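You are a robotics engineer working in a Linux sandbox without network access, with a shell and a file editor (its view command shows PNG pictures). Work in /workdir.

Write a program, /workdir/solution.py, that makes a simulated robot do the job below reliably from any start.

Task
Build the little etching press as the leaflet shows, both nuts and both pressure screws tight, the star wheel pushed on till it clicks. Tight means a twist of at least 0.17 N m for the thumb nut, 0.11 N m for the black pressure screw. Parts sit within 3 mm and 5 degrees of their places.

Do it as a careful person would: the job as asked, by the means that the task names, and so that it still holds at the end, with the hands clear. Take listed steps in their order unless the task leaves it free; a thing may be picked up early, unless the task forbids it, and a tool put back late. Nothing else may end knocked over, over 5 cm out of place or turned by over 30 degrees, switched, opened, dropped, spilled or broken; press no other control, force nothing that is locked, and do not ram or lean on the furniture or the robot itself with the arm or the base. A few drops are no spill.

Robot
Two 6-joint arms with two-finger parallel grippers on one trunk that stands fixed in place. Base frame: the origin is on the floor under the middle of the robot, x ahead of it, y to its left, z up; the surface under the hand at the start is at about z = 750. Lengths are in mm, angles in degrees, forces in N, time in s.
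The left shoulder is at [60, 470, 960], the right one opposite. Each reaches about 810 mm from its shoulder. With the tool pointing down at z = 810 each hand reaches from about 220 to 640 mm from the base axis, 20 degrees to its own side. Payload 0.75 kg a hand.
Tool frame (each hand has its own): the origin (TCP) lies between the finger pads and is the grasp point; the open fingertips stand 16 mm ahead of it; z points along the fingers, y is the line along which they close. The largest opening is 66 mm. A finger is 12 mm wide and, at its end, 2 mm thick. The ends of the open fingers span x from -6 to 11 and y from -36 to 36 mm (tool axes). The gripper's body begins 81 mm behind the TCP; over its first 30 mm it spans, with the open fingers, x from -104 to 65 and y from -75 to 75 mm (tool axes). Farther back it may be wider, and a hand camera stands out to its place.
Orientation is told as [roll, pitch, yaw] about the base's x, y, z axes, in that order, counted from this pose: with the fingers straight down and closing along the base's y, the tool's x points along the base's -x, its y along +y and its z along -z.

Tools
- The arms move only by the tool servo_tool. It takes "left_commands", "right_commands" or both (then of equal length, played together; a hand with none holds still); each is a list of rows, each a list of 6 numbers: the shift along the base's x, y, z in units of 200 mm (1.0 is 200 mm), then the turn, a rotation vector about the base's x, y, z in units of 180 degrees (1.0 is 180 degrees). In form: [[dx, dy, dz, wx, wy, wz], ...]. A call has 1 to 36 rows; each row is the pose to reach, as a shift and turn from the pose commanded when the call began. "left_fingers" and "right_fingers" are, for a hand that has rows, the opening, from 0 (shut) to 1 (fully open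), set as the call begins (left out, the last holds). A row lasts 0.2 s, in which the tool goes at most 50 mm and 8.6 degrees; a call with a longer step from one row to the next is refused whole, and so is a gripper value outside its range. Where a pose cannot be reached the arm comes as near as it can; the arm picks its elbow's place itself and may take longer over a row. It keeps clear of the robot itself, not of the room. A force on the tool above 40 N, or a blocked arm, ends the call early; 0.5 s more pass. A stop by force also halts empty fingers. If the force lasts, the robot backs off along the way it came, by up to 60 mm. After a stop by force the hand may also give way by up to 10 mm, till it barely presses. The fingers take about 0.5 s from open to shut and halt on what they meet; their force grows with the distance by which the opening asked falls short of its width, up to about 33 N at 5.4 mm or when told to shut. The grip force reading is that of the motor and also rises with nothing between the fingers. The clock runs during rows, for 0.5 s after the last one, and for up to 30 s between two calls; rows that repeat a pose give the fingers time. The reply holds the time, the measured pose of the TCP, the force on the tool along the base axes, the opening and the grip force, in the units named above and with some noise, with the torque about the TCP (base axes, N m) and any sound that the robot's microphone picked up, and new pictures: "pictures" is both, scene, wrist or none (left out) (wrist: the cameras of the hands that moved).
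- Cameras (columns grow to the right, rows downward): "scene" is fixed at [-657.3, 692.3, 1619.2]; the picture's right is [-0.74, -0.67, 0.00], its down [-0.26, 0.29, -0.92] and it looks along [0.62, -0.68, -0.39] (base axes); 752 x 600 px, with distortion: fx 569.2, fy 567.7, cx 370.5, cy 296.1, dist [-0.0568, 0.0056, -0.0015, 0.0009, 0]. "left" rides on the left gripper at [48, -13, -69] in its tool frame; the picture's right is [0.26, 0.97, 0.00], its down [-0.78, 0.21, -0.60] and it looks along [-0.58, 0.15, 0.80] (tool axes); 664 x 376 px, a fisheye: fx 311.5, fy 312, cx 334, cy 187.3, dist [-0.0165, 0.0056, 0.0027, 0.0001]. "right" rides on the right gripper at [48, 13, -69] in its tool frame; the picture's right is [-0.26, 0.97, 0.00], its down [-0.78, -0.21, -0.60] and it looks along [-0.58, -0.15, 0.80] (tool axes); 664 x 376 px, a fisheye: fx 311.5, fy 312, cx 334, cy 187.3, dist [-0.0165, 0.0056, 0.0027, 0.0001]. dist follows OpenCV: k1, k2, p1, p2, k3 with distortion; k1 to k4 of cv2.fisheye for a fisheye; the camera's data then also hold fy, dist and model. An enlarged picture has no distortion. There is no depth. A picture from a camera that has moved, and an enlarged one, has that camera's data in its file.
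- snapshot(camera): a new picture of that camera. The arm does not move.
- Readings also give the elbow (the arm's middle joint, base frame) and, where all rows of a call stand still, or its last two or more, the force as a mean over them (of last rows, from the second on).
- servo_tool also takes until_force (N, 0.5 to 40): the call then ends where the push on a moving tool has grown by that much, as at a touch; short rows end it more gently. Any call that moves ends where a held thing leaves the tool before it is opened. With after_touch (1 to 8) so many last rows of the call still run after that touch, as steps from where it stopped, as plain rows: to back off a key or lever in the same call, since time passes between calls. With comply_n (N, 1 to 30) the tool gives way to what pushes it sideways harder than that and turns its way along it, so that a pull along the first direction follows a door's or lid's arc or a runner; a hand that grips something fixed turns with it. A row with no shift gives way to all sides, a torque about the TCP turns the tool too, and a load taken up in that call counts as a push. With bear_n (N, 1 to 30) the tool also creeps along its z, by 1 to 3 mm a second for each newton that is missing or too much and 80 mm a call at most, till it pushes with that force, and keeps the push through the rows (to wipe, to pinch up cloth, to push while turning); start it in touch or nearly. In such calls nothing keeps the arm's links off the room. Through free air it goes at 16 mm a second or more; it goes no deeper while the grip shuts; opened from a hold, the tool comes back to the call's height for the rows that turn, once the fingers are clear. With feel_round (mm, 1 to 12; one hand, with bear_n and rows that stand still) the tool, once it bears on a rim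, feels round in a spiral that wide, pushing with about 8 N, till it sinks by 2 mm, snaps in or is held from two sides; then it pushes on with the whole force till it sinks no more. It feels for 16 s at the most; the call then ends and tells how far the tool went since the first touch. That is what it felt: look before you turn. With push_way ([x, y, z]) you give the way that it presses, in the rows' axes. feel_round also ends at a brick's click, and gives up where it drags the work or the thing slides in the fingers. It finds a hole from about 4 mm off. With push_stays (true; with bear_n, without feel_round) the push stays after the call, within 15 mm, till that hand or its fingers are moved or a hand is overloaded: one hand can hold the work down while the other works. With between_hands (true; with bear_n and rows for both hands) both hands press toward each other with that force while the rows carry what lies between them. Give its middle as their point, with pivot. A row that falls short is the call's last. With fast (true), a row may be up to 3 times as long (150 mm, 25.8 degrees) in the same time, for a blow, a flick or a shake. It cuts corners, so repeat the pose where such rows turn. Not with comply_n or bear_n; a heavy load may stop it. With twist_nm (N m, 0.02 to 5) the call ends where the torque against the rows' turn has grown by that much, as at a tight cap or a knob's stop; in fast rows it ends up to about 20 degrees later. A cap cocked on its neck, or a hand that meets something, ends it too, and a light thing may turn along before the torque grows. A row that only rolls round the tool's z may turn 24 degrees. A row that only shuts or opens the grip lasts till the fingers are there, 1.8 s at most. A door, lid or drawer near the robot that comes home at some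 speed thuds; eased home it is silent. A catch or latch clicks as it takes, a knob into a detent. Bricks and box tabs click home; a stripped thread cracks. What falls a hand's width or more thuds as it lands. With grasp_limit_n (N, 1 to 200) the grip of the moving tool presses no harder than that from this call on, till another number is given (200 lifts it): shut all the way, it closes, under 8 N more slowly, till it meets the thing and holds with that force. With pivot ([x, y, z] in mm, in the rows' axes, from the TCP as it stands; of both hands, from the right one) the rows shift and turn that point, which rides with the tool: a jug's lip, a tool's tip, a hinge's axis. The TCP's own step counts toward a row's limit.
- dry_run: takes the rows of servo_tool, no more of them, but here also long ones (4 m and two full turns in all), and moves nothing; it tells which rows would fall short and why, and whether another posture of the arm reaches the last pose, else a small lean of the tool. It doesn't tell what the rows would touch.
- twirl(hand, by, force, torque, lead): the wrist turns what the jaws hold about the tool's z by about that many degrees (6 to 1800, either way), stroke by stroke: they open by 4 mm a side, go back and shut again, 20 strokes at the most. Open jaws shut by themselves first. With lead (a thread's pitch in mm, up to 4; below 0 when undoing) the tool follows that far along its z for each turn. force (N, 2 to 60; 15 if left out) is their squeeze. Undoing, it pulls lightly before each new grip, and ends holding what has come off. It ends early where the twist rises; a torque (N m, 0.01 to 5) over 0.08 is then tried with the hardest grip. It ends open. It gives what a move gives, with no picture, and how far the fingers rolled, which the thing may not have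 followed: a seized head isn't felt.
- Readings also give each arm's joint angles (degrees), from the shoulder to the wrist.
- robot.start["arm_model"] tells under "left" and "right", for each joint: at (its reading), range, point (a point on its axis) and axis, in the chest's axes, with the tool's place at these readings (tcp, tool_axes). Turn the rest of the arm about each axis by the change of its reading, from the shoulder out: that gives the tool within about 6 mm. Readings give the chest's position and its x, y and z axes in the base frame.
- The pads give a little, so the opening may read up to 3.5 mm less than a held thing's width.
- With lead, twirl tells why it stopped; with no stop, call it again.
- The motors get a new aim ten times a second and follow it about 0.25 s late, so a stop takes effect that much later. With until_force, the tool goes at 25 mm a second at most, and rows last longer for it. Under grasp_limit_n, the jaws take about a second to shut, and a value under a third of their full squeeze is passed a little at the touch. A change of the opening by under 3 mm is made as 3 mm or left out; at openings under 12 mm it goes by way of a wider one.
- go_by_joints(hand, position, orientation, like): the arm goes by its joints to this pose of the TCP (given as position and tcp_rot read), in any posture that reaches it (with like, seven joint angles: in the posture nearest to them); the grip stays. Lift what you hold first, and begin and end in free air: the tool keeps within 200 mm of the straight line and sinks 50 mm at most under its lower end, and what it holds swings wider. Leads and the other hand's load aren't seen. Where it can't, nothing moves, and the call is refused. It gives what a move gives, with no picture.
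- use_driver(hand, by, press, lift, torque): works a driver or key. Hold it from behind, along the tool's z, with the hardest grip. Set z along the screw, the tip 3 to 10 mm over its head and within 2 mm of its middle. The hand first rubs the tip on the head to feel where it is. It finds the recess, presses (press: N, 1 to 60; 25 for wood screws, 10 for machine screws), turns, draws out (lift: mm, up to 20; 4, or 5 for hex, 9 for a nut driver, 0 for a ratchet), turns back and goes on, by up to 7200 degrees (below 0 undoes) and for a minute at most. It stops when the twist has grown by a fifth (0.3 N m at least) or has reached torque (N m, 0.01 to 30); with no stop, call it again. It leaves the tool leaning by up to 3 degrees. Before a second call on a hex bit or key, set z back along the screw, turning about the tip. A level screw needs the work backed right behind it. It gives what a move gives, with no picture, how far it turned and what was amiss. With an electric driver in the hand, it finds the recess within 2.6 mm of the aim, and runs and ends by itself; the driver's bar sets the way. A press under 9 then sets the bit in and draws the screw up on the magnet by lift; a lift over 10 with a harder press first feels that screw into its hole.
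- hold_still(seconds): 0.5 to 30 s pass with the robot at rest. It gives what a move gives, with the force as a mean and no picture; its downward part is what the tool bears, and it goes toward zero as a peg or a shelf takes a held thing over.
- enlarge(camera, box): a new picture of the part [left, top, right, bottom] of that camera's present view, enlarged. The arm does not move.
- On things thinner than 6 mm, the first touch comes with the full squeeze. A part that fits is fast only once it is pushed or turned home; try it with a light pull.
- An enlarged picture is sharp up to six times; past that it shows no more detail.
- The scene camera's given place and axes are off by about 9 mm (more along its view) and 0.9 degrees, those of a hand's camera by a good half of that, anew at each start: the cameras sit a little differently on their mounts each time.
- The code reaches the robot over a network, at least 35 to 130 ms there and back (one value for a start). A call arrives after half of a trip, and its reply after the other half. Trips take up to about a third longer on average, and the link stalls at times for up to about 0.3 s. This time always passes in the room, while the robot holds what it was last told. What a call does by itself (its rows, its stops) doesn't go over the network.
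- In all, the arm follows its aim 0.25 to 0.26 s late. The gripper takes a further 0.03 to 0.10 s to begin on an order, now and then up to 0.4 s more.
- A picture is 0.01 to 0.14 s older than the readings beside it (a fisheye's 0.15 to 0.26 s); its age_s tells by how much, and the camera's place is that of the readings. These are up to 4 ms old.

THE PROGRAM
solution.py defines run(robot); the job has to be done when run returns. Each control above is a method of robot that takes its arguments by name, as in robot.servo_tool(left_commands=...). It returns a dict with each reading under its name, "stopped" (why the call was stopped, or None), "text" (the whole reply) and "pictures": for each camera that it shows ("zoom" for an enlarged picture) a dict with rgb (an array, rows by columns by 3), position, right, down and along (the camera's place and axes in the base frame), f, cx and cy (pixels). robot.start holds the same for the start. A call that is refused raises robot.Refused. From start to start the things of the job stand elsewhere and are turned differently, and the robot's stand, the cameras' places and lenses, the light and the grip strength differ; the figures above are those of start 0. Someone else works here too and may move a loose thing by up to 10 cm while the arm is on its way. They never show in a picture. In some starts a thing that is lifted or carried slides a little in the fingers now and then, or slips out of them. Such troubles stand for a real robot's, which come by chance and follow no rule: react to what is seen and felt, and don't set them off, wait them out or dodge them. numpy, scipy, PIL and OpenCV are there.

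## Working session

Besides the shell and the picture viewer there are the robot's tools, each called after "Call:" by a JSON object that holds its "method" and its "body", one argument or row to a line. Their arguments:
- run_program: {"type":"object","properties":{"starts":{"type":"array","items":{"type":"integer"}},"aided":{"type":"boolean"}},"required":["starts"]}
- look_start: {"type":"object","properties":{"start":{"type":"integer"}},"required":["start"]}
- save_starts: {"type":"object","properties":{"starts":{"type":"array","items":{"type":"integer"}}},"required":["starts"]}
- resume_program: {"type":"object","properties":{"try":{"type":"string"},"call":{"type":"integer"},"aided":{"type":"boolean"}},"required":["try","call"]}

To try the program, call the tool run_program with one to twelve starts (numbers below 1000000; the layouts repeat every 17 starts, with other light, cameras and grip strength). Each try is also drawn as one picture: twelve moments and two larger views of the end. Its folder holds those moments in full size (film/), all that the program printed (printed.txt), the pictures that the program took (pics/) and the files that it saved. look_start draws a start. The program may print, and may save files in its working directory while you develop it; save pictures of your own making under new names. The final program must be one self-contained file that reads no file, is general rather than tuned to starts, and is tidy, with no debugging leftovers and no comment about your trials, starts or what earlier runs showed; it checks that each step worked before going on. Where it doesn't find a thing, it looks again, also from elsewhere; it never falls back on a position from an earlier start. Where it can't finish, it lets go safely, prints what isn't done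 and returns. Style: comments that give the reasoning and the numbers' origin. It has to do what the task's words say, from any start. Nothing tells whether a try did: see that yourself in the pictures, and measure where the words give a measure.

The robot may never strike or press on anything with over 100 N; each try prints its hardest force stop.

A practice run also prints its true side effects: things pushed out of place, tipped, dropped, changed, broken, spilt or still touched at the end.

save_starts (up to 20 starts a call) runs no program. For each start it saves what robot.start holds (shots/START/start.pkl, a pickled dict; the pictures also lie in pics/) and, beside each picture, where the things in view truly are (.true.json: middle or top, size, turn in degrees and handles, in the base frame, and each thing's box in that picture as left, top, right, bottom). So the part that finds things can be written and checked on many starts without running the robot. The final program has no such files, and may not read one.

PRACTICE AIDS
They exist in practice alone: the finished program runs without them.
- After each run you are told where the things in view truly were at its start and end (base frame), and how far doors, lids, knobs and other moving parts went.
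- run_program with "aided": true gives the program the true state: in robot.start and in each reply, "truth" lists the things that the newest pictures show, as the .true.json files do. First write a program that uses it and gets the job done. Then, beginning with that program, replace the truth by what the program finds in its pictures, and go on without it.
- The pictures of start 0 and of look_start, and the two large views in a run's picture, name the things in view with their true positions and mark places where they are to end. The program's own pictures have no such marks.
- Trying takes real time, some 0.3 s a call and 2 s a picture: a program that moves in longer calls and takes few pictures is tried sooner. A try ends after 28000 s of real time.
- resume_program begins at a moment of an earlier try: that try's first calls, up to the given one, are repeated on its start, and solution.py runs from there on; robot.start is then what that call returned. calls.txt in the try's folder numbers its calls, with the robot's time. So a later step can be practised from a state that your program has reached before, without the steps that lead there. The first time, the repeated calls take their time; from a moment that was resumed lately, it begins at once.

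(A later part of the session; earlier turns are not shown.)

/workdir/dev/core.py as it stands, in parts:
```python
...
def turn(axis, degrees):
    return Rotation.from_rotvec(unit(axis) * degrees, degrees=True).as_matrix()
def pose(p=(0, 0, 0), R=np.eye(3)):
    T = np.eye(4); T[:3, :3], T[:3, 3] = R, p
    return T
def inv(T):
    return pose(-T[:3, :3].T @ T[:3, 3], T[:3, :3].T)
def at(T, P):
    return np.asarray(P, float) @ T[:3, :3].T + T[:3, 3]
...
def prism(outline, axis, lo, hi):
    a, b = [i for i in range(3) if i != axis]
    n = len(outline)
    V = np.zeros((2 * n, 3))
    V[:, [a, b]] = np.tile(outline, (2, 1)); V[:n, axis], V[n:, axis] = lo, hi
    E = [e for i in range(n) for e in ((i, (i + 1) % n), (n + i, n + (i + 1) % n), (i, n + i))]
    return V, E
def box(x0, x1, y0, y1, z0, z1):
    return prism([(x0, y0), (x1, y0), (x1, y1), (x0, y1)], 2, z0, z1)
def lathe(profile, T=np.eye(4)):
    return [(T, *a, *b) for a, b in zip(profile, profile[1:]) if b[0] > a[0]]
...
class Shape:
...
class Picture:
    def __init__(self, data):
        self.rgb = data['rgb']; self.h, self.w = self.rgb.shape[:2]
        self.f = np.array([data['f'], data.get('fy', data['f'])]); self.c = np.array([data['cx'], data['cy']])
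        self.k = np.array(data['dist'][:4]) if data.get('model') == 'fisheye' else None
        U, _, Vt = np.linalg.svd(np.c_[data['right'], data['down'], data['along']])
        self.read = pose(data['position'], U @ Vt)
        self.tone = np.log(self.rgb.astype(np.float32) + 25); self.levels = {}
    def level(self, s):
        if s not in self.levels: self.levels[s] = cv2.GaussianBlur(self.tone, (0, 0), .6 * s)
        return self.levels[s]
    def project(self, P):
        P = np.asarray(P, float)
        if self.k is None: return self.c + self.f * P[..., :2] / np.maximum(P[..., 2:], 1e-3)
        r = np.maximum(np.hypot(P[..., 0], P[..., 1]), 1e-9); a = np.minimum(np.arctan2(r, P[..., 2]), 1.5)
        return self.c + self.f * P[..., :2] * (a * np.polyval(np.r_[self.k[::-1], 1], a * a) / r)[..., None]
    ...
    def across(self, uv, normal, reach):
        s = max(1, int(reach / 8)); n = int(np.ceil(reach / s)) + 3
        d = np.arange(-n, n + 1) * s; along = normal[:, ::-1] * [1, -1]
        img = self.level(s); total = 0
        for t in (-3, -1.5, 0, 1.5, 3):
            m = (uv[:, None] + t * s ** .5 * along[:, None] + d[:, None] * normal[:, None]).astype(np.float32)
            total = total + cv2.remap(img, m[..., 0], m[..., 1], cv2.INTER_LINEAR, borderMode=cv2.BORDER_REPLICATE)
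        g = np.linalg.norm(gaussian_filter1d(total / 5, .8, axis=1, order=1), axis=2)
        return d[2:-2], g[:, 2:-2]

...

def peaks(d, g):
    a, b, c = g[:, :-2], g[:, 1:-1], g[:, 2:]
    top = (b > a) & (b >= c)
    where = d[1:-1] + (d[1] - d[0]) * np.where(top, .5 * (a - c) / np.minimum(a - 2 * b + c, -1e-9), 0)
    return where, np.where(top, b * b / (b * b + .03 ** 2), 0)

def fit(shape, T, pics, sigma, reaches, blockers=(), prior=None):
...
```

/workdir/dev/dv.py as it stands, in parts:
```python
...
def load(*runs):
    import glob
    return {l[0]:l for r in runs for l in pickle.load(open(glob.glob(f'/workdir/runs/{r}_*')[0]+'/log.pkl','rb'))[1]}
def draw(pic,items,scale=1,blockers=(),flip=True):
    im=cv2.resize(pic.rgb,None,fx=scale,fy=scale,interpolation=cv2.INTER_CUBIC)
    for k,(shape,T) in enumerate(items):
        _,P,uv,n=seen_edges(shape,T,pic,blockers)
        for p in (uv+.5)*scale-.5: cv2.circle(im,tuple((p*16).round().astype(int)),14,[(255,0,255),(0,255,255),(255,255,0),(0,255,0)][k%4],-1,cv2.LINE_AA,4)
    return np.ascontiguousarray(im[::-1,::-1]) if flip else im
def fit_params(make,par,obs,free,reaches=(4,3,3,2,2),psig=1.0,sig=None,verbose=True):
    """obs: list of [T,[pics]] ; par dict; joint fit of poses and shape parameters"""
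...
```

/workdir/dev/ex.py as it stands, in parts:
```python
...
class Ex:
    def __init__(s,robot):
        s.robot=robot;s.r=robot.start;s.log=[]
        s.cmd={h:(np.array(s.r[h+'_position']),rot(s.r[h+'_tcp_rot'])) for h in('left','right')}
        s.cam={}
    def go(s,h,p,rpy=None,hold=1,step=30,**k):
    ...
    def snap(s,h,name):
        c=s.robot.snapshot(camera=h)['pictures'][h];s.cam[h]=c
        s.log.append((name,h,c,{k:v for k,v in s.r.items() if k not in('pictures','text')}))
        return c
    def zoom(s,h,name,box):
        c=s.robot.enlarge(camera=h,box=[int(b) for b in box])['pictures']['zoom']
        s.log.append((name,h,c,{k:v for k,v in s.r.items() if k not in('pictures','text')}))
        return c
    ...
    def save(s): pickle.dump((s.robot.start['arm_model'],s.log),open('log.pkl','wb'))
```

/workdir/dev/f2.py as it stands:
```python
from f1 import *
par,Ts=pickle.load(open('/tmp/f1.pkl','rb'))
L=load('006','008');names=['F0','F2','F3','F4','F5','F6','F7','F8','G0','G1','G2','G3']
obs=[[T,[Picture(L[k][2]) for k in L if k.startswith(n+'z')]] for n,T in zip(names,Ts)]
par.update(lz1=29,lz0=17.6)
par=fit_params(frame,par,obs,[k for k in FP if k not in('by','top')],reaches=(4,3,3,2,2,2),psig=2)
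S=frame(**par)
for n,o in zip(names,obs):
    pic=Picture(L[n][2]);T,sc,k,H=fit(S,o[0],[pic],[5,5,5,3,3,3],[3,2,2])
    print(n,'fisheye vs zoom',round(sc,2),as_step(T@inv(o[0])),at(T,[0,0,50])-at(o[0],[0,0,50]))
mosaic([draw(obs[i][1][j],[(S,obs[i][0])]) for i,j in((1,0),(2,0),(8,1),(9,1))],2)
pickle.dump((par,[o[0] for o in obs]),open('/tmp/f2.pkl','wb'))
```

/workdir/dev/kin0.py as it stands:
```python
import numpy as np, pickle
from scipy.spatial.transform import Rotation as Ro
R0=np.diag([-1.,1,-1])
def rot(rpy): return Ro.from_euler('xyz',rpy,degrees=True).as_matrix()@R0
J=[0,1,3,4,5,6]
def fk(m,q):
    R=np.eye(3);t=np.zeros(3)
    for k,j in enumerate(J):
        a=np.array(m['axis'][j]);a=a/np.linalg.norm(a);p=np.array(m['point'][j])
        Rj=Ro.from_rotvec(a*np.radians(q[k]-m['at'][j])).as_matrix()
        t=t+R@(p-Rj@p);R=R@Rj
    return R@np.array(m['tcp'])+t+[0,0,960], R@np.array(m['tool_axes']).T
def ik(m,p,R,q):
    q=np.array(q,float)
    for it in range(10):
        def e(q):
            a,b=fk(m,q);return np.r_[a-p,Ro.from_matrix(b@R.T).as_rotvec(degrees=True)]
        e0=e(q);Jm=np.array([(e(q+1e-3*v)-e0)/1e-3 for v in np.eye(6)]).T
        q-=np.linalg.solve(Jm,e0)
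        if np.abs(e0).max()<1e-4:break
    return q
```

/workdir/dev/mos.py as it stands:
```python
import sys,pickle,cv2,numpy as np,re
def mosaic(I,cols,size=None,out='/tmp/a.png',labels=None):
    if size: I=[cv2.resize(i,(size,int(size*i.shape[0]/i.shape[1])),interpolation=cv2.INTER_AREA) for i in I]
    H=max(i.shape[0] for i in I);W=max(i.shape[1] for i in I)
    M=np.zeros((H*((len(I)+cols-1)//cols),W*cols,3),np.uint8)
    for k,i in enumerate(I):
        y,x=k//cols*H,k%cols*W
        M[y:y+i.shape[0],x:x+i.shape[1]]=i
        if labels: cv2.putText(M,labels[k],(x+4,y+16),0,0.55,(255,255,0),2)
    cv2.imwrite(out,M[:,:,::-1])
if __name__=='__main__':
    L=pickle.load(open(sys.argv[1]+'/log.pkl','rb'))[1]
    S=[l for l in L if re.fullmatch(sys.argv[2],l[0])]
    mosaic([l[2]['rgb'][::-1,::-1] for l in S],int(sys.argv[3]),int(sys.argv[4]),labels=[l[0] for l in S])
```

View /tmp/a.png

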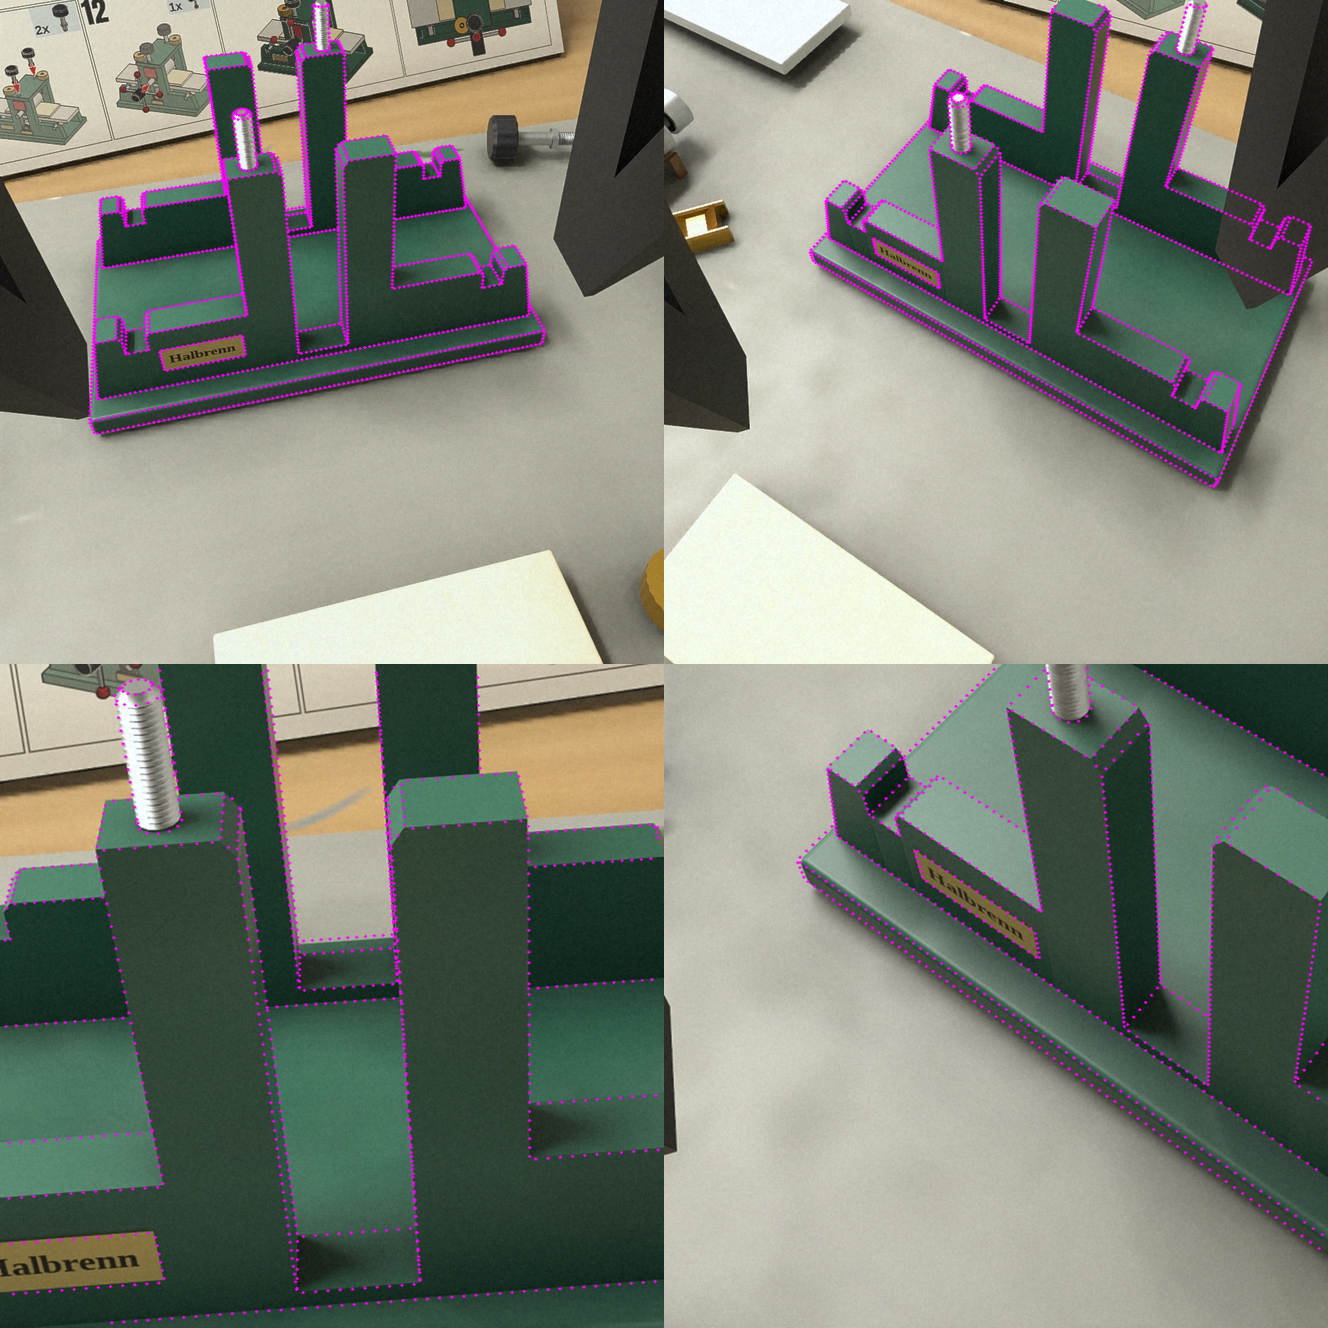

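```bash
cd /workdir/dev; python3 - <<'E'
s=open('core.py').read()
s=s.replace("self.c = np.array([data['cx'], data['cy']])","self.c = np.array([data['cx'], data['cy']]) - .5")
s=s.replace("self.tone = np.log(self.rgb.astype(np.float32) + 25); self.levels = {}","self.levels = {}")
s=s.replace("cv2.GaussianBlur(self.tone, (0, 0), .6 * s)","cv2.GaussianBlur(self.rgb.astype(np.float32), (0, 0), .6 * s)")
s=s.replace("""        return d[2:-2], g[:, 2:-2]""","""        return d[2:-2], g[:, 2:-2], g[:, 2:-2] / (total[:, 2:-2].mean(2) / 5 + 25)""")
s=s.replace("def peaks(d, g):","def peaks(d, g, contrast):").replace("    return where, np.where(top, b * b / (b * b + .03 ** 2), 0)","    k = contrast[:, 1:-1] ** 2\n    return where, np.where(top, k / (k + .03 ** 2), 0)")
open('core.py','w').write(s)
E
python3 f2.py | head -5
cat > p1.py <<'E'
from dv import *
AX=pose(R=turn(Y,90))
def short(fi,fh,c,cy,vy,vz,h,fo,fy,like=None):
    pr=[prism([(a*x,z) for x,z in[(fi,c),(fi+c,0),(fo,0),(fo,fh),(fi+c,fh),(fi,fh-c)]],1,-fy,fy) for a in(-1,1)]
    pr+=[prism([(b*y,z) for y,z in[(vy,0),(cy,0),(cy,h),(vy,vz)]],0,-fi,fi) for b in(-1,1)]+[box(-fi,fi,-vy,vy,0,vz)]
    return Shape(pr,pitch=.7,like=like)
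def tall(fi,fh,c,cy,cx,h,z0,fo,fy,like=None):
    pr=[prism([(a*x,z) for x,z in[(fi,c),(fi+c,0),(fo,0),(fo,fh),(fi+c,fh),(fi,fh-c)]],1,-fy,fy) for a in(-1,1)]
    pr+=[box(-cx,cx,-cy,cy,z0,h)]
    return Shape(pr,pitch=.7,like=like)
def lower(r,b,c,rn,b0,b1,rb,e,re,e2=None,like=None):
    half=[(b-c,r),(b,r-c),(b,rn),(b0,rn),(b0,rb),(b1,rb),(b1,re)]
    e2=e if e2 is None else e2
    pf=[(-e2,re-.8),(-e2+.8,re)]+[(-z,q) for z,q in half[::-1]]+half+[(e-.8,re),(e,re-.8)]
    return Shape(cones=lathe(pf,AX),like=like)
def guide(r,b,c,e,re,like=None):
    half=[(b-c,r),(b,r-c),(b,re),(e-.5,re),(e,re-.5)]
    return Shape(cones=lathe([(-z,q) for z,q in half[::-1]]+half,AX),like=like)
def screw(rt,c,c0,c1,rc,rs,h0,rh,hc,L,like=None):
    return Shape(cones=lathe([(0,rt-c),(c,rt),(c0,rt),(c0,rc),(c1,rc),(c1,rs),(h0,rs),(h0,rh),(L-hc,rh),(L,rh-hc)]),pitch=.7,like=like)
def nut(r,z0,rb,h,ri,like=None):
    return Shape(cones=lathe([(0,rb),(z0,rb),(z0,r),(h,r)]),rings=[((0,0,h),ri,np.eye(4))],pitch=.7,like=like)
def star(r,h,c,sz,sr,bd,br,like=None):
    cones=lathe([(0,r),(h-c,r),(h,r-c)]);balls=[]
    for a in range(4):
        R=turn(Z,90*a);cones+=lathe([(r,sr),(bd-br,sr)],pose((0,0,sz),R)@AX);balls.append((R@[bd,0,sz],br))
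    return Shape(cones=cones,balls=balls,like=like)
def cross(x,y,h,c,hx,hy,r1,r2,sx,like=None):
    pr=[prism([(-x,0),(x,0),(x,h-c),(x-c,h),(-x+c,h),(-x,h-c)],1,-y,y)]
    return Shape(pr,rings=[((a*hx,-a*hy,h),r1,np.eye(4)) for a in(-1,1)]+[((a*sx,0,h),r2,np.eye(4)) for a in(-1,1)],like=like)
def lying(c,yaw,back):
    R=turn(Z,yaw)@turn(Y,90);return pose(np.array(c)-R@[0,0,back],R)
JOBS=dict(
 short=(short,dict(fi=6.4,fh=10,c=1.2,cy=10,vy=4.2,vz=5,h=12,fo=9.5,fy=14),['fy'],[pose((303,241,760),turn(Z,135-90))]),
 tall=(tall,dict(fi=6.4,fh=26,c=1.2,cy=10,cx=6.3,h=26,z0=2,fo=9.5,fy=14),['fy'],[pose((262,-461,760),turn(Z,-70-90))]),
 lower=(lower,dict(r=15,b=29,c=1,rn=5,b0=35,b1=43,rb=10,e=46,re=5),['e'],[pose((385,100,782))]),
 long=(lower,dict(r=15,b=29,c=1,rn=5,b0=35,b1=43,rb=10,e=46,re=5,e2=67),['e','e2'],[pose((395,-300,782))]),
 guide=(guide,dict(r=8,b=32,c=1,e=45,re=4),['e'],[pose((380,255,775))]),
 screw=(screw,dict(rt=4,c=1,c0=9,c1=12,rc=6,rs=3.5,h0=37,rh=13.6,hc=1,L=49),['L'],[lying((414,-487,774),a,24.5) for a in range(0,360,10)]),
 nut=(nut,dict(r=12.2,z0=3,rb=7,h=14,ri=3.4),['r','z0','rb'],[pose((242,-226,760))]),
 star=(star,dict(r=10,h=36,c=1.5,sz=8,sr=2.5,bd=44,br=5.5),['bd'],[pose((583,-411,771),turn(Z,7)@turn([np.cos(a),np.sin(a),0],10))@pose((0,0,-18)) for a in np.arange(8)*np.pi/4]),
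 cross=(cross,dict(x=48,y=29,h=8,c=1,hx=39,hy=21,r1=3.5,r2=4.2,sx=39),['hx'],[pose((400,-395,769))]))
if __name__=='__main__':
    L=load('008');out=[];res={}
    for name in sys.argv[1:]:
        make,par,fixed,T0s=JOBS[name];S=make(**par);obs=[]
        for i in range(4):
            if name+'%dz'%i not in L: continue
            pic=Picture(L[name+'%dz'%i][2]);k=pic.f[0]/1000
            r=[fit(S,inv(pic.read)@T0@pose(o),[pic],[5,5,5,2,2,3],[40*k,28*k,20*k,14*k,10,6,4]) for T0 in T0s for o in([(0,0,0)] if len(T0s)>1 else[(0,0,0),(3,0,0),(-3,0,0),(0,3,0),(0,-3,0)])]
            T,sc,n,H=max(r,key=lambda x:x[1]);obs.append([T,[pic]])
        print(name,end=' ')
        par=fit_params(make,par,obs,[k for k in par if k not in fixed],reaches=(16,12,10,8,6,4,3,3),psig=.7,sig=[3,3,3,1,1,1])
        S=make(**par);res[name]=(par,[o[0] for o in obs])
        for T,(pic,) in obs[:3]:
            im=draw(pic,[(S,T)]);uv=663-pic.project(at(T,S.corners));c=(uv.min(0)+uv.max(0))/2;hh=(uv.max(0)-uv.min(0)).max()/2+15
            out.append(cv2.getRectSubPix(im,(int(2*hh),int(2*hh)),tuple(c)))
    mosaic([cv2.resize(o,(420,420)) for o in out],3 if len(out)<10 else 4)
E
python3 p1.py short tall screw nut
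```

```text
score 0.772 bx=54.99, bz=8.42, xi=33.10, xo=45.18, s=10.42, po=29.08, ch=2.03, floor=12.46, rail=40.49, n0=67.85, n1=76.56, nz=31.48, nc=1.70, e0=92.23, e1=86.27, lip=40.49, sx=39.16, sy=21.05, st=126.67, sr=2.99, sc=1.04, ly0=32.03, ly1=64.21, lz0=17.77, lz1=29.91
F0 fisheye vs zoom 0.81 [ 0.07 -0.07  0.4   0.03 -0.03 -0.01] [-0.08 -0.22  0.42]
F2 fisheye vs zoom 0.84 [ 0.03 -0.45  0.16 -0.09 -0.07 -0.02] [-0.33  0.05  0.19]
F3 fisheye vs zoom 0.8 [-0.2  -0.02  0.84  0.05  0.08  0.01] [ 0.18 -0.28  0.88]
F4 fisheye vs zoom 0.71 [-0.54 -0.37  0.42 -0.06  0.1  -0.01] [-0.07 -0.09  0.54]
short score 0.675 fi=6.42, fh=9.95, c=1.01, cy=10.02, vy=4.29, vz=5.94, h=11.76, fo=9.32
tall score 0.860 fi=6.34, fh=23.11, c=1.21, cy=9.95, cx=6.34, h=23.05, z0=0.83(?0.2), fo=9.30
screw score 0.584 rt=3.87, c=0.96, c0=8.46, c1=11.15, rc=5.97, rs=4.02, h0=36.07, rh=13.77, hc=1.98
nut score 0.594 h=12.50, ri=3.54
```

View /tmp/a.png

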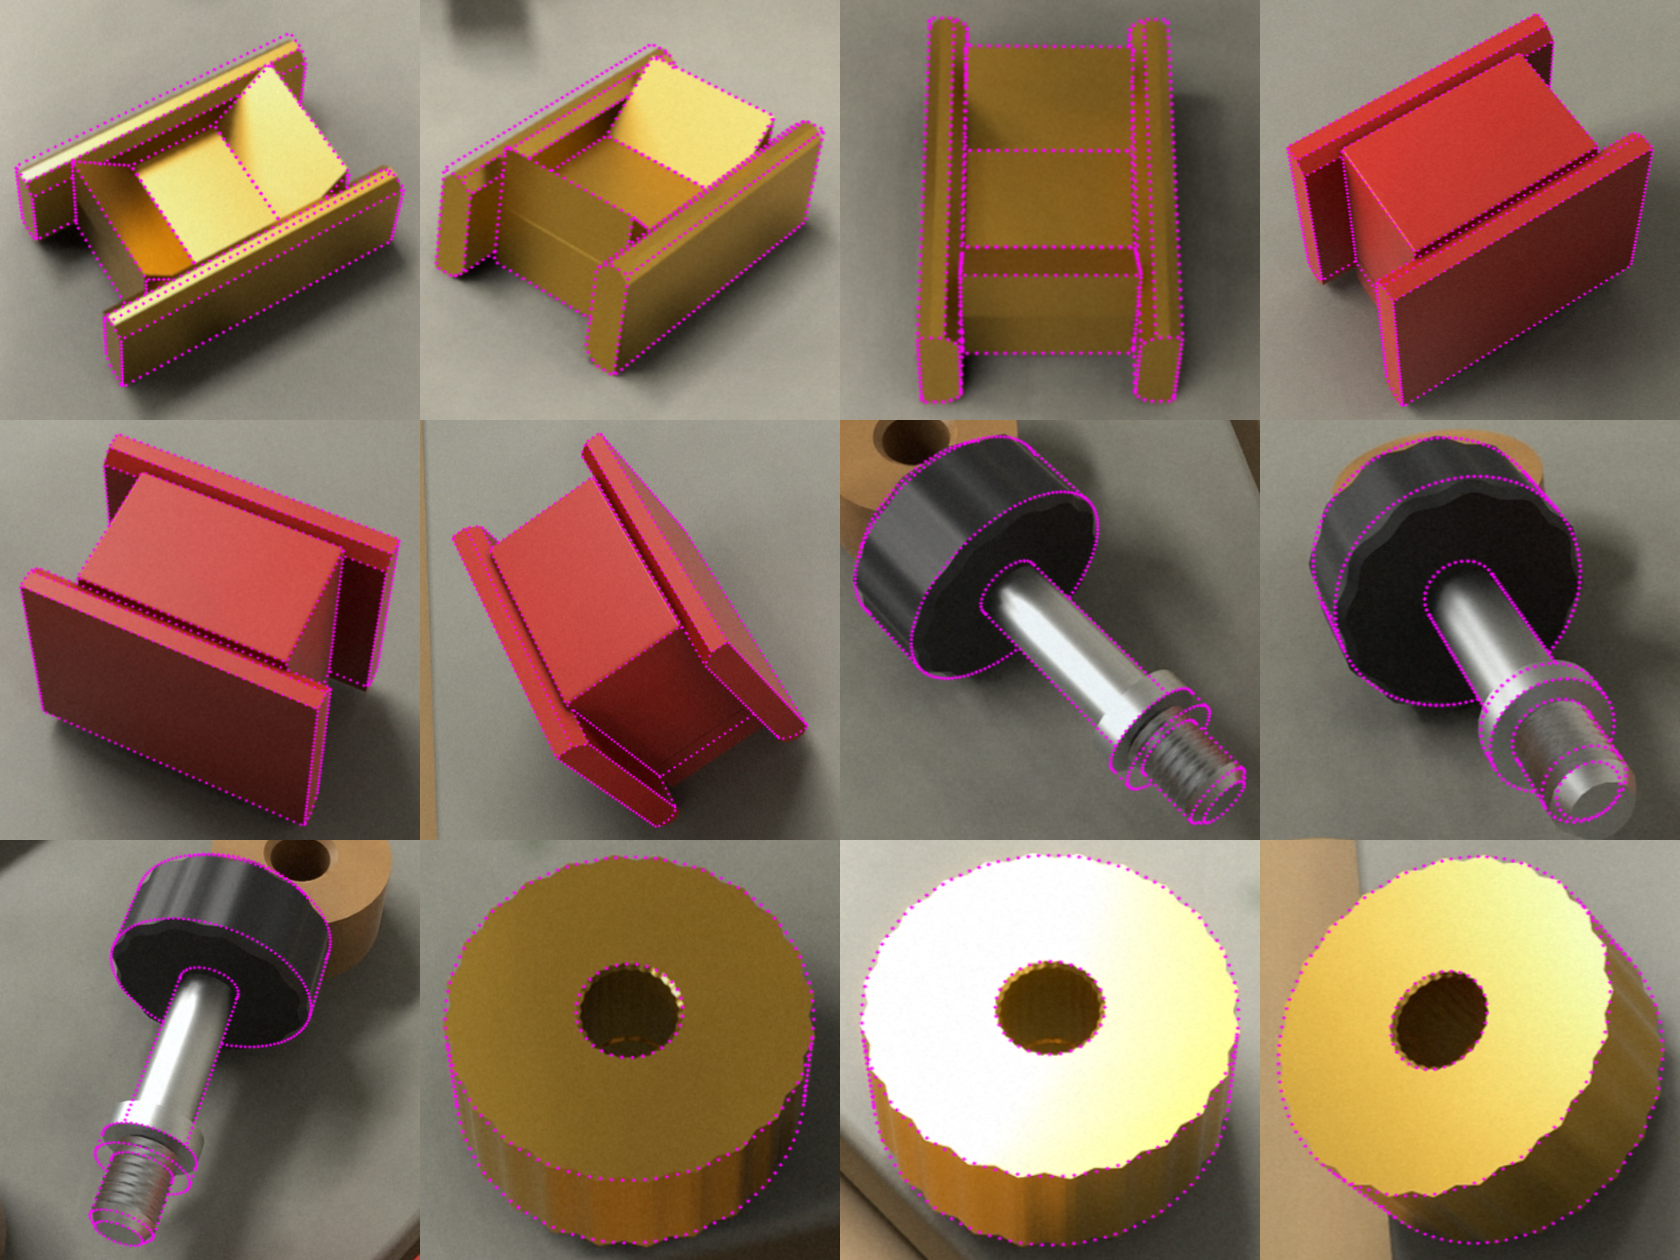

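```bash
cd /workdir/dev; python3 - <<'E'
s=open('p1.py').read()
s=s.replace("def short(fi,fh,c,cy,vy,vz,h,fo,fy,like=None):\n    pr=[prism([(a*x,z) for x,z in[(fi,c),(fi+c,0),(fo,0),(fo,fh),(fi+c,fh),(fi,fh-c)]],1,-fy,fy) for a in(-1,1)]",
"def short(fi,fh,c,cy,vy,vz,h,fo,fy,c2,like=None):\n    pr=[prism([(a*x,z) for x,z in[(fi,c),(fi+c,0),(fo,0),(fo,fh-c2),(fo-c2,fh),(fi+c,fh),(fi,fh-c)]],1,-fy,fy) for a in(-1,1)]")
s=s.replace("dict(fi=6.4,fh=10,c=1.2,cy=10,vy=4.2,vz=5,h=12,fo=9.5,fy=14)","dict(fi=6.4,fh=10,c=1.,cy=10,vy=4.2,vz=6,h=11.8,fo=9.4,fy=14,c2=.9)")
s=s.replace("[(fi,c),(fi+c,0),(fo,0),(fo,fh),(fi+c,fh),(fi,fh-c)]],1,-fy,fy) for a in(-1,1)]\n    pr+=[box(-cx,cx,-cy,cy,z0,h)]","[(fi,z0+c),(fi+c,z0),(fo,z0),(fo,fh),(fi+c,fh),(fi,fh-c)]],1,-fy,fy) for a in(-1,1)]\n    pr+=[box(-cx,cx,-cy,cy,0,h)]")
s=s.replace("h=26,z0=2,fo=9.5,fy=14),['fy']","h=26,z0=3,fo=9.4,fy=14),['fy']")
s=s.replace("(h0,rs),(h0,rh),(L-hc,rh)","(h0,rs),(h0,rh-hc),(h0+hc,rh),(L-hc,rh)").replace("c0=9,c1=12,rc=6,rs=3.5,h0=37,rh=13.6,hc=1,L=49),['L']","c0=11.5,c1=14.5,rc=6,rs=4,h0=36,rh=13.7,hc=1.2,L=49),['L']")
s=s.replace("dict(r=12.2,z0=3,rb=7,h=14,ri=3.4),['r','z0','rb']","dict(r=12.2,z0=4,rb=7,h=14,ri=3.4),['r','h','rb']")
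open('p1.py','w').write(s)
E
python3 p1.py short tall screw nut; cp /tmp/a.png /tmp/b.png; python3 p1.py lower long guide star cross; python3 - <<'E'
import cv2,numpy as np
a=cv2.imread('/tmp/a.png');b=cv2.imread('/tmp/b.png')
t=lambda m,k:m[k//4*420:k//4*420+420,k%4*420:k%4*420+420]
I=[t(b,6),t(b,8),t(a,0),t(a,2),t(a,3),t(a,5),t(a,6),t(a,9),t(a,10),t(a,11),t(a,12),t(a,13)]
cv2.imwrite('/tmp/a.png',np.vstack([np.hstack(I[i:i+4]) for i in(0,4,8)]))
E
```

```text
short score 0.801 fi=6.39, fh=9.90, c=0.99, cy=10.02, vy=4.30, vz=5.90, h=11.68, fo=9.35, c2=0.94
tall score 0.869 fi=6.34, fh=25.77, c=1.21, cy=9.95, cx=6.34, h=25.71, z0=2.72(?0.2), fo=9.31
screw score 0.639 rt=3.99, c=1.66, c0=11.14, c1=14.32, rc=6.13, rs=4.11, h0=35.66, rh=14.14, hc=1.04
nut score 0.594 z0=4.50, ri=3.54
lower score 0.708 r=15.09, b=28.26, c=1.53, rn=5.00, b0=34.16, b1=44.42, rb=10.03, re=5.05
long score 0.772 r=15.04, b=28.15, c=1.51, rn=4.83, b0=34.11, b1=44.29, rb=10.03, re=4.96
guide score 0.809 r=8.00, b=31.64, c=1.55, re=3.98
star score 0.722 r=10.57, h=36.68(?0.2), c=1.44, sz=9.25, sr=2.51, br=6.51
cross score 0.731 x=48.05, y=28.75, h=7.89, c=1.02, hy=21.38, r1=3.46, r2=4.26, sx=39.05
```

View /tmp/a.png

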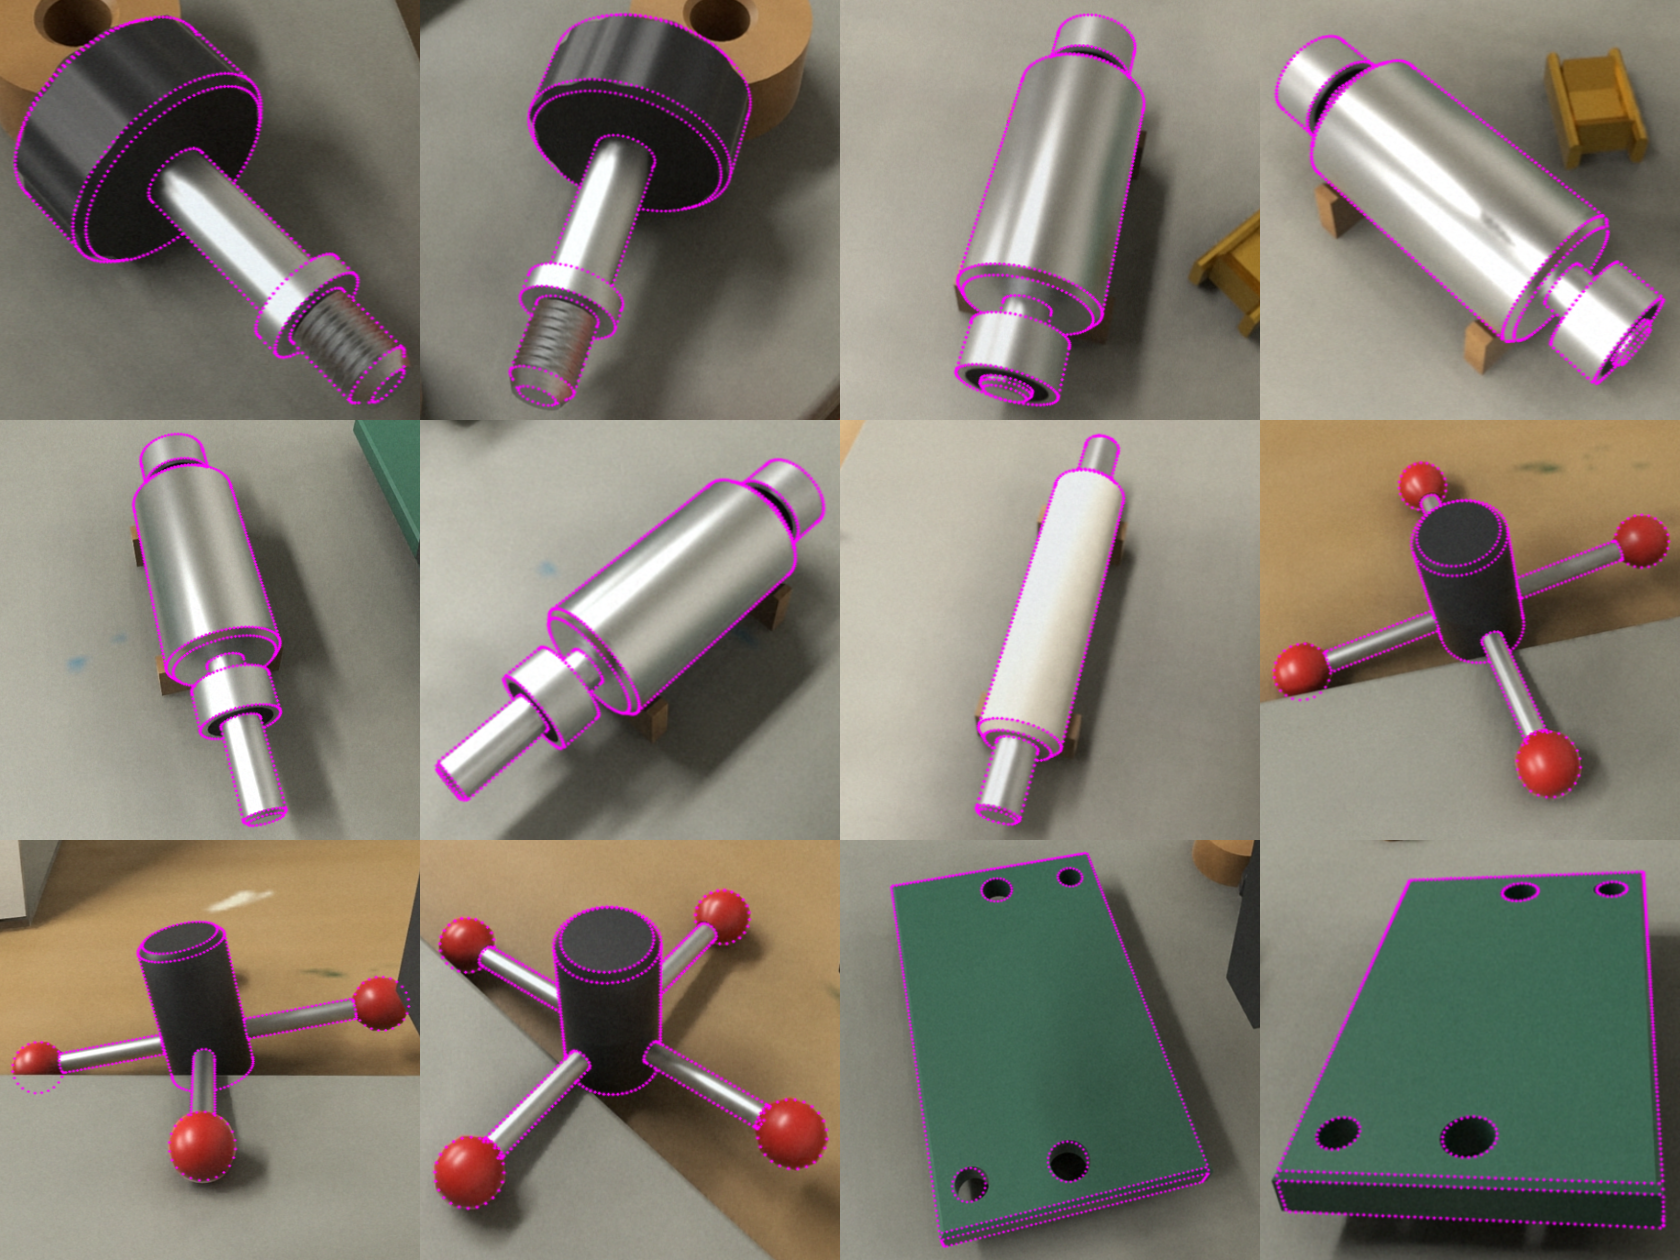

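```bash
cd /workdir
cat > solution.py <<'E'
import sys;sys.path.insert(0,'/workdir/dev')
from ex import *
def run(robot):
    e=Ex(robot)
    e.go('right',[380,-150,1000],[0,0,0])
    e.go('left',[380,250,1050],[0,0,0])
    al=np.array([-.58,.15,.8]);al/=np.linalg.norm(al);rt=np.array([.26,.97,0]);rt-=al*(al@rt);rt/=np.linalg.norm(rt);C=np.c_[rt,np.cross(al,rt),al]
    a=np.array([0,-1,0.]);d=np.array([0,0,1.]);Rc=np.c_[np.cross(d,a),d,a];R=Rc@C.T
    e.go('left',np.array([380,270,1060])-R@[48,-13,-69],R)
    for i,(yaw,f) in enumerate([(0,1),(45,1),(90,1),(90,.3),(90,0),(135,1),(180,1),(90,1),(0,0),(-45,1),(-90,1)]):
        e.go('right',[380,-30,980],[0,0,yaw],right_fingers=f,hold=3)
        if i==7: continue
        e.snap('left','H%d'%i);e.zoom('left','H%dz'%i,[214,68,454,308])
    e.go('right',[380,-150,1000],[0,0,0])
    e.go('left',[380,250,1050],[0,0,0])
    e.go('right',[330,-330,900],[0,0,0])
    e.go('left',[300,200,900],[0,0,0])
    for h in('left','right'):
        for f in(1,.6,.3,0):
            e.go(h,e.cmd[h][0],**{h+'_fingers':f},hold=4)
            print(h,f,e.r[h+'_grip_width'],e.r[h+'_grasp_force'])
            e.snap(h,'%s%d'%(h,f*10));e.zoom(h,'%s%dz'%(h,f*10),[170,20,500,350])
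    e.save()
E
```

```text
(no output)
```

Call:
{"method": "run_program", "body": {
  "starts": [3]
}}

```text
start 3: the program ran to its end; ended at 63 s after 88 calls; force stops 0; side effects: none; picture: runs/009_start3/film.png
truly, at the start (base frame, mm): short bearing block middle [386.0, 51.0, 766.0], turned -38.0 degrees; tall bearing block middle [402.0, -533.0, 763.0], turned -4.0 degrees; guide roller middle [380.0, 190.0, 775.0], turned -90.0 degrees; short bearing block middle [303.0, 241.0, 766.0], turned 135.0 degrees; tall bearing block middle [262.0, -461.0, 773.0], turned -70.0 degrees; guide roller middle [380.0, 255.0, 775.0], turned -90.0 degrees; lower roller middle [385.0, 100.0, 782.0], turned -90.0 degrees; long-shafted roller middle [385.0, -300.0, 782.0], turned -90.0 degrees; little press bed middle [510.0, 180.0, 773.0], turned -90.0 degrees; felt pad middle [285.0, -100.0, 772.0], turned -90.0 degrees; crosshead middle [400.0, -395.0, 773.0], turned -90.0 degrees; thumb nut middle [242.0, -226.0, 767.0], turned 60.0 degrees; thumb nut middle [291.0, -191.0, 767.0], turned -103.0 degrees; black pressure screw middle [414.0, -487.0, 775.0], turned 117.0 degrees; black pressure screw middle [536.0, -251.0, 775.0], turned -16.0 degrees; little star wheel middle [583.0, -411.0, 771.0], turned 7.0 degrees
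truly, at the end (base frame, mm): short bearing block middle [386.0, 51.0, 766.0], turned -38.0 degrees; tall bearing block middle [402.0, -533.0, 763.0], turned -4.0 degrees; guide roller middle [380.0, 190.0, 775.0], turned -90.0 degrees; short bearing block middle [303.0, 241.0, 766.0], turned 135.0 degrees; tall bearing block middle [262.0, -461.0, 773.0], turned -70.0 degrees; guide roller middle [380.0, 255.0, 775.0], turned -90.0 degrees; lower roller middle [385.0, 100.0, 782.0], turned -90.0 degrees; long-shafted roller middle [385.0, -300.0, 782.0], turned -90.0 degrees; little press bed middle [510.0, 180.0, 773.0], turned -90.0 degrees; felt pad middle [285.0, -100.0, 772.0], turned -90.0 degrees; crosshead middle [400.0, -395.0, 773.0], turned -90.0 degrees; thumb nut middle [242.0, -226.0, 767.0], turned 60.0 degrees; thumb nut middle [291.0, -191.0, 767.0], turned -103.0 degrees; black pressure screw middle [414.0, -487.0, 775.0], turned 117.0 degrees; black pressure screw middle [536.0, -251.0, 775.0], turned -16.0 degrees; little star wheel middle [583.0, -411.0, 771.0], turned 7.0 degrees
left 1 65.9 0.0
left 0.6 40.0 0.1
left 0.3 20.2 0.0
left 0 0.0 25.9
right 1 65.9 0.1
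right 0.6 40.0 0.1
right 0.3 19.8 0.1
right 0 0.0 25.9
```

```bash
cd /workdir; cat runs/009_start3/printed.txt | cut -c1-200;  python3 dev/mos.py runs/009_start3 'H(0|2|3|5|6|10)z' 3 600
```

```text
left 1 65.9 0.0
left 0.6 40.0 0.1
left 0.3 20.2 0.0
left 0 0.0 25.9
right 1 65.9 0.1
right 0.6 40.0 0.1
right 0.3 19.8 0.1
right 0 0.0 25.9
```

View /tmp/a.png

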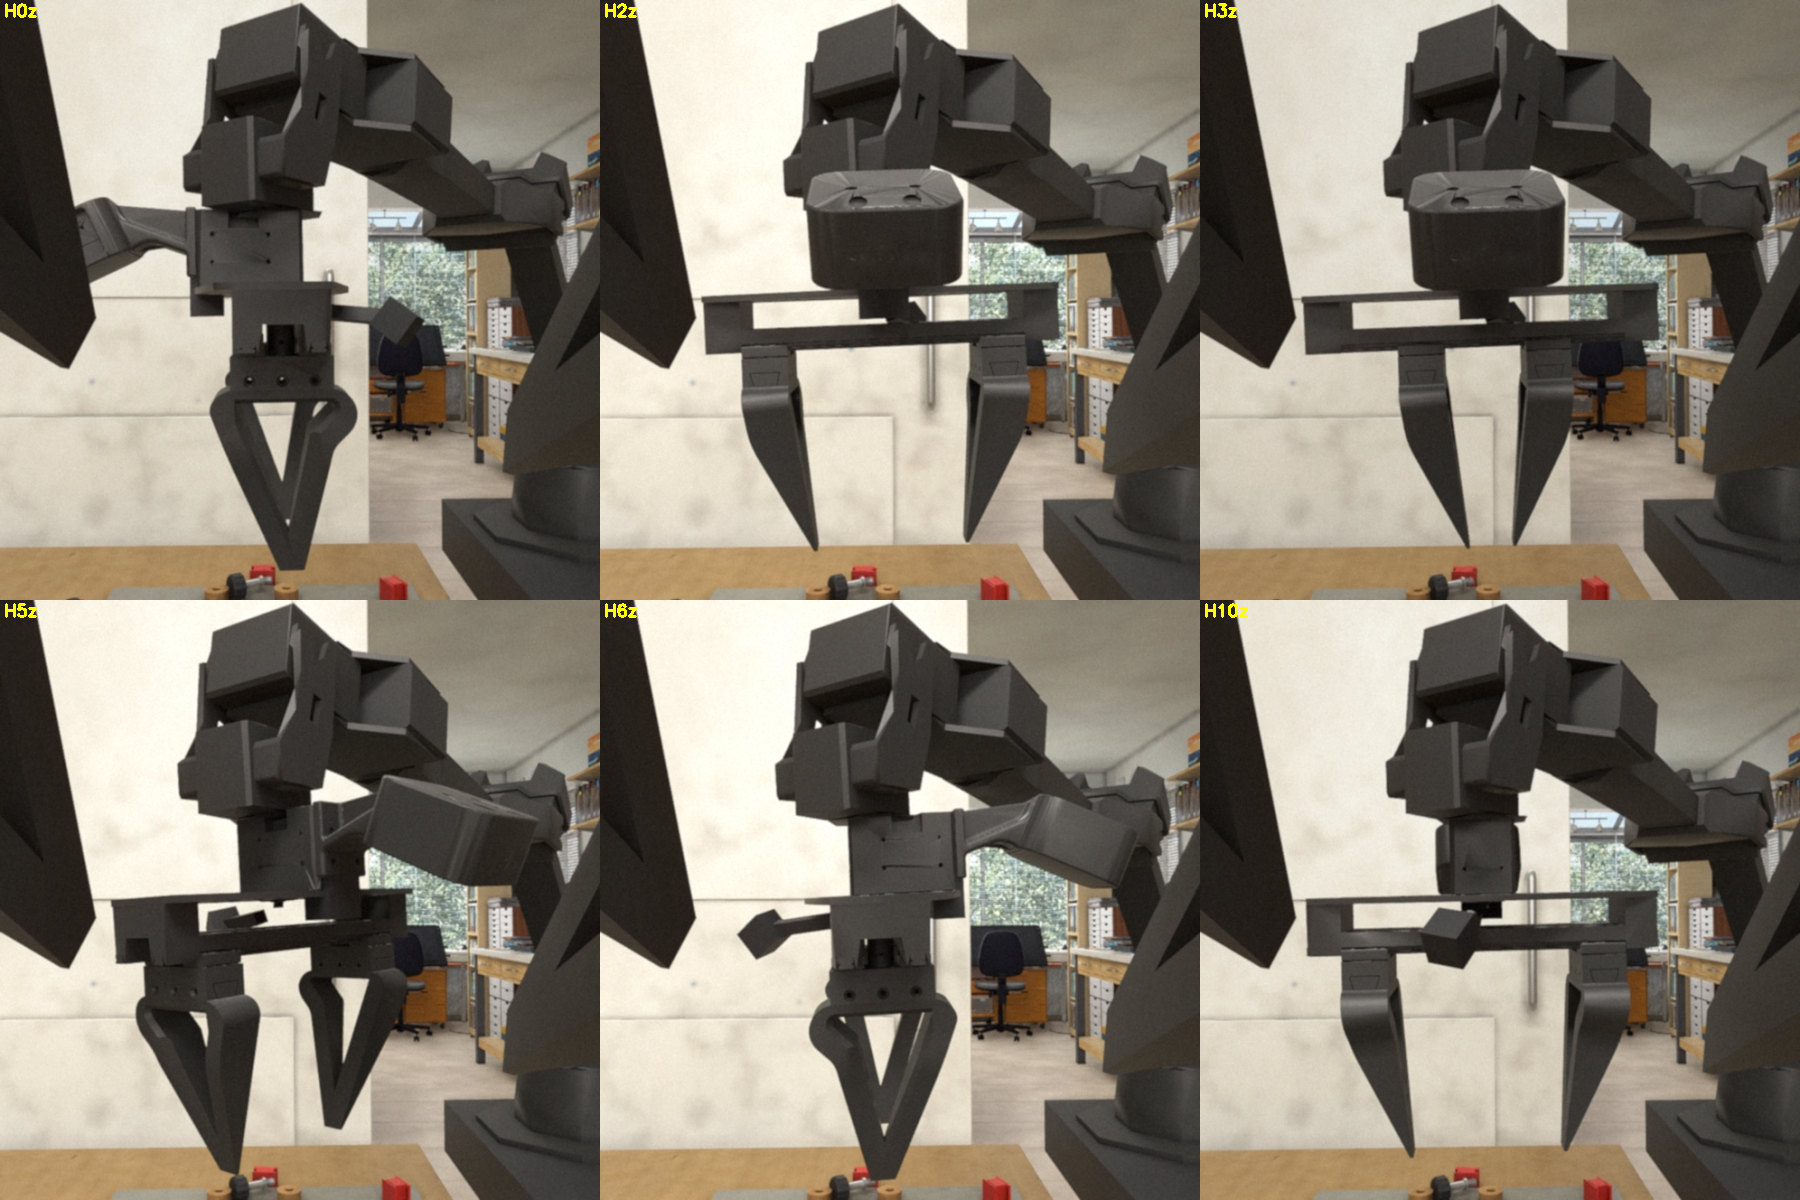

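```bash
cd /workdir/dev; cat > g1.py <<'E'
from dv import *
from kin0 import rot
L=load('009')
def tool(r,h): return pose(r[h+'_position'],rot(r[h+'_tcp_rot']))
# rectified views of the right hand on a plane of its tool frame, with a mm grid
out=[]
for name,ax,off,tip in(('H0z',0,33,None),('H10z',1,0,None)):
    pic=Picture(L[name][2]);T=inv(pic.read)@tool(L[name][3],'right')
    s=3;u,v=np.meshgrid(np.arange(-120,100,1/s),np.arange(-230,40,1/s))
    P=np.zeros(u.shape+(3,));P[...,ax]=u;P[...,1-ax]=off if ax==0 else 0;P[...,2]=v
    m=pic.project(at(T,P)).astype(np.float32)
    im=cv2.remap(pic.rgb,m[...,0],m[...,1],cv2.INTER_CUBIC);im=(255*(im/255.)**.6).astype(np.uint8)
    for g in range(-120,100,20): cv2.line(im,((g+120)*s,0),((g+120)*s,9999),(255,0,0),1);cv2.putText(im,str(g),((g+120)*s+2,800),0,.45,(0,0,255),1)
    for g in range(-220,40,20): cv2.line(im,(0,(g+230)*s),(9999,(g+230)*s),(255,0,0),1);cv2.putText(im,str(g),(2,(g+230)*s-2),0,.45,(0,0,255),1)
    out.append(im)
mosaic(out,2,out='/tmp/b.png')
mosaic([(255*(L[k][2]['rgb'][::-1,::-1]/255.)**.6).astype(np.uint8) for k in('right10z','right3z','right0z','left10z','left3z','left0z')],3,480)
E
python3 g1.py
```

```text
(no output)
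```

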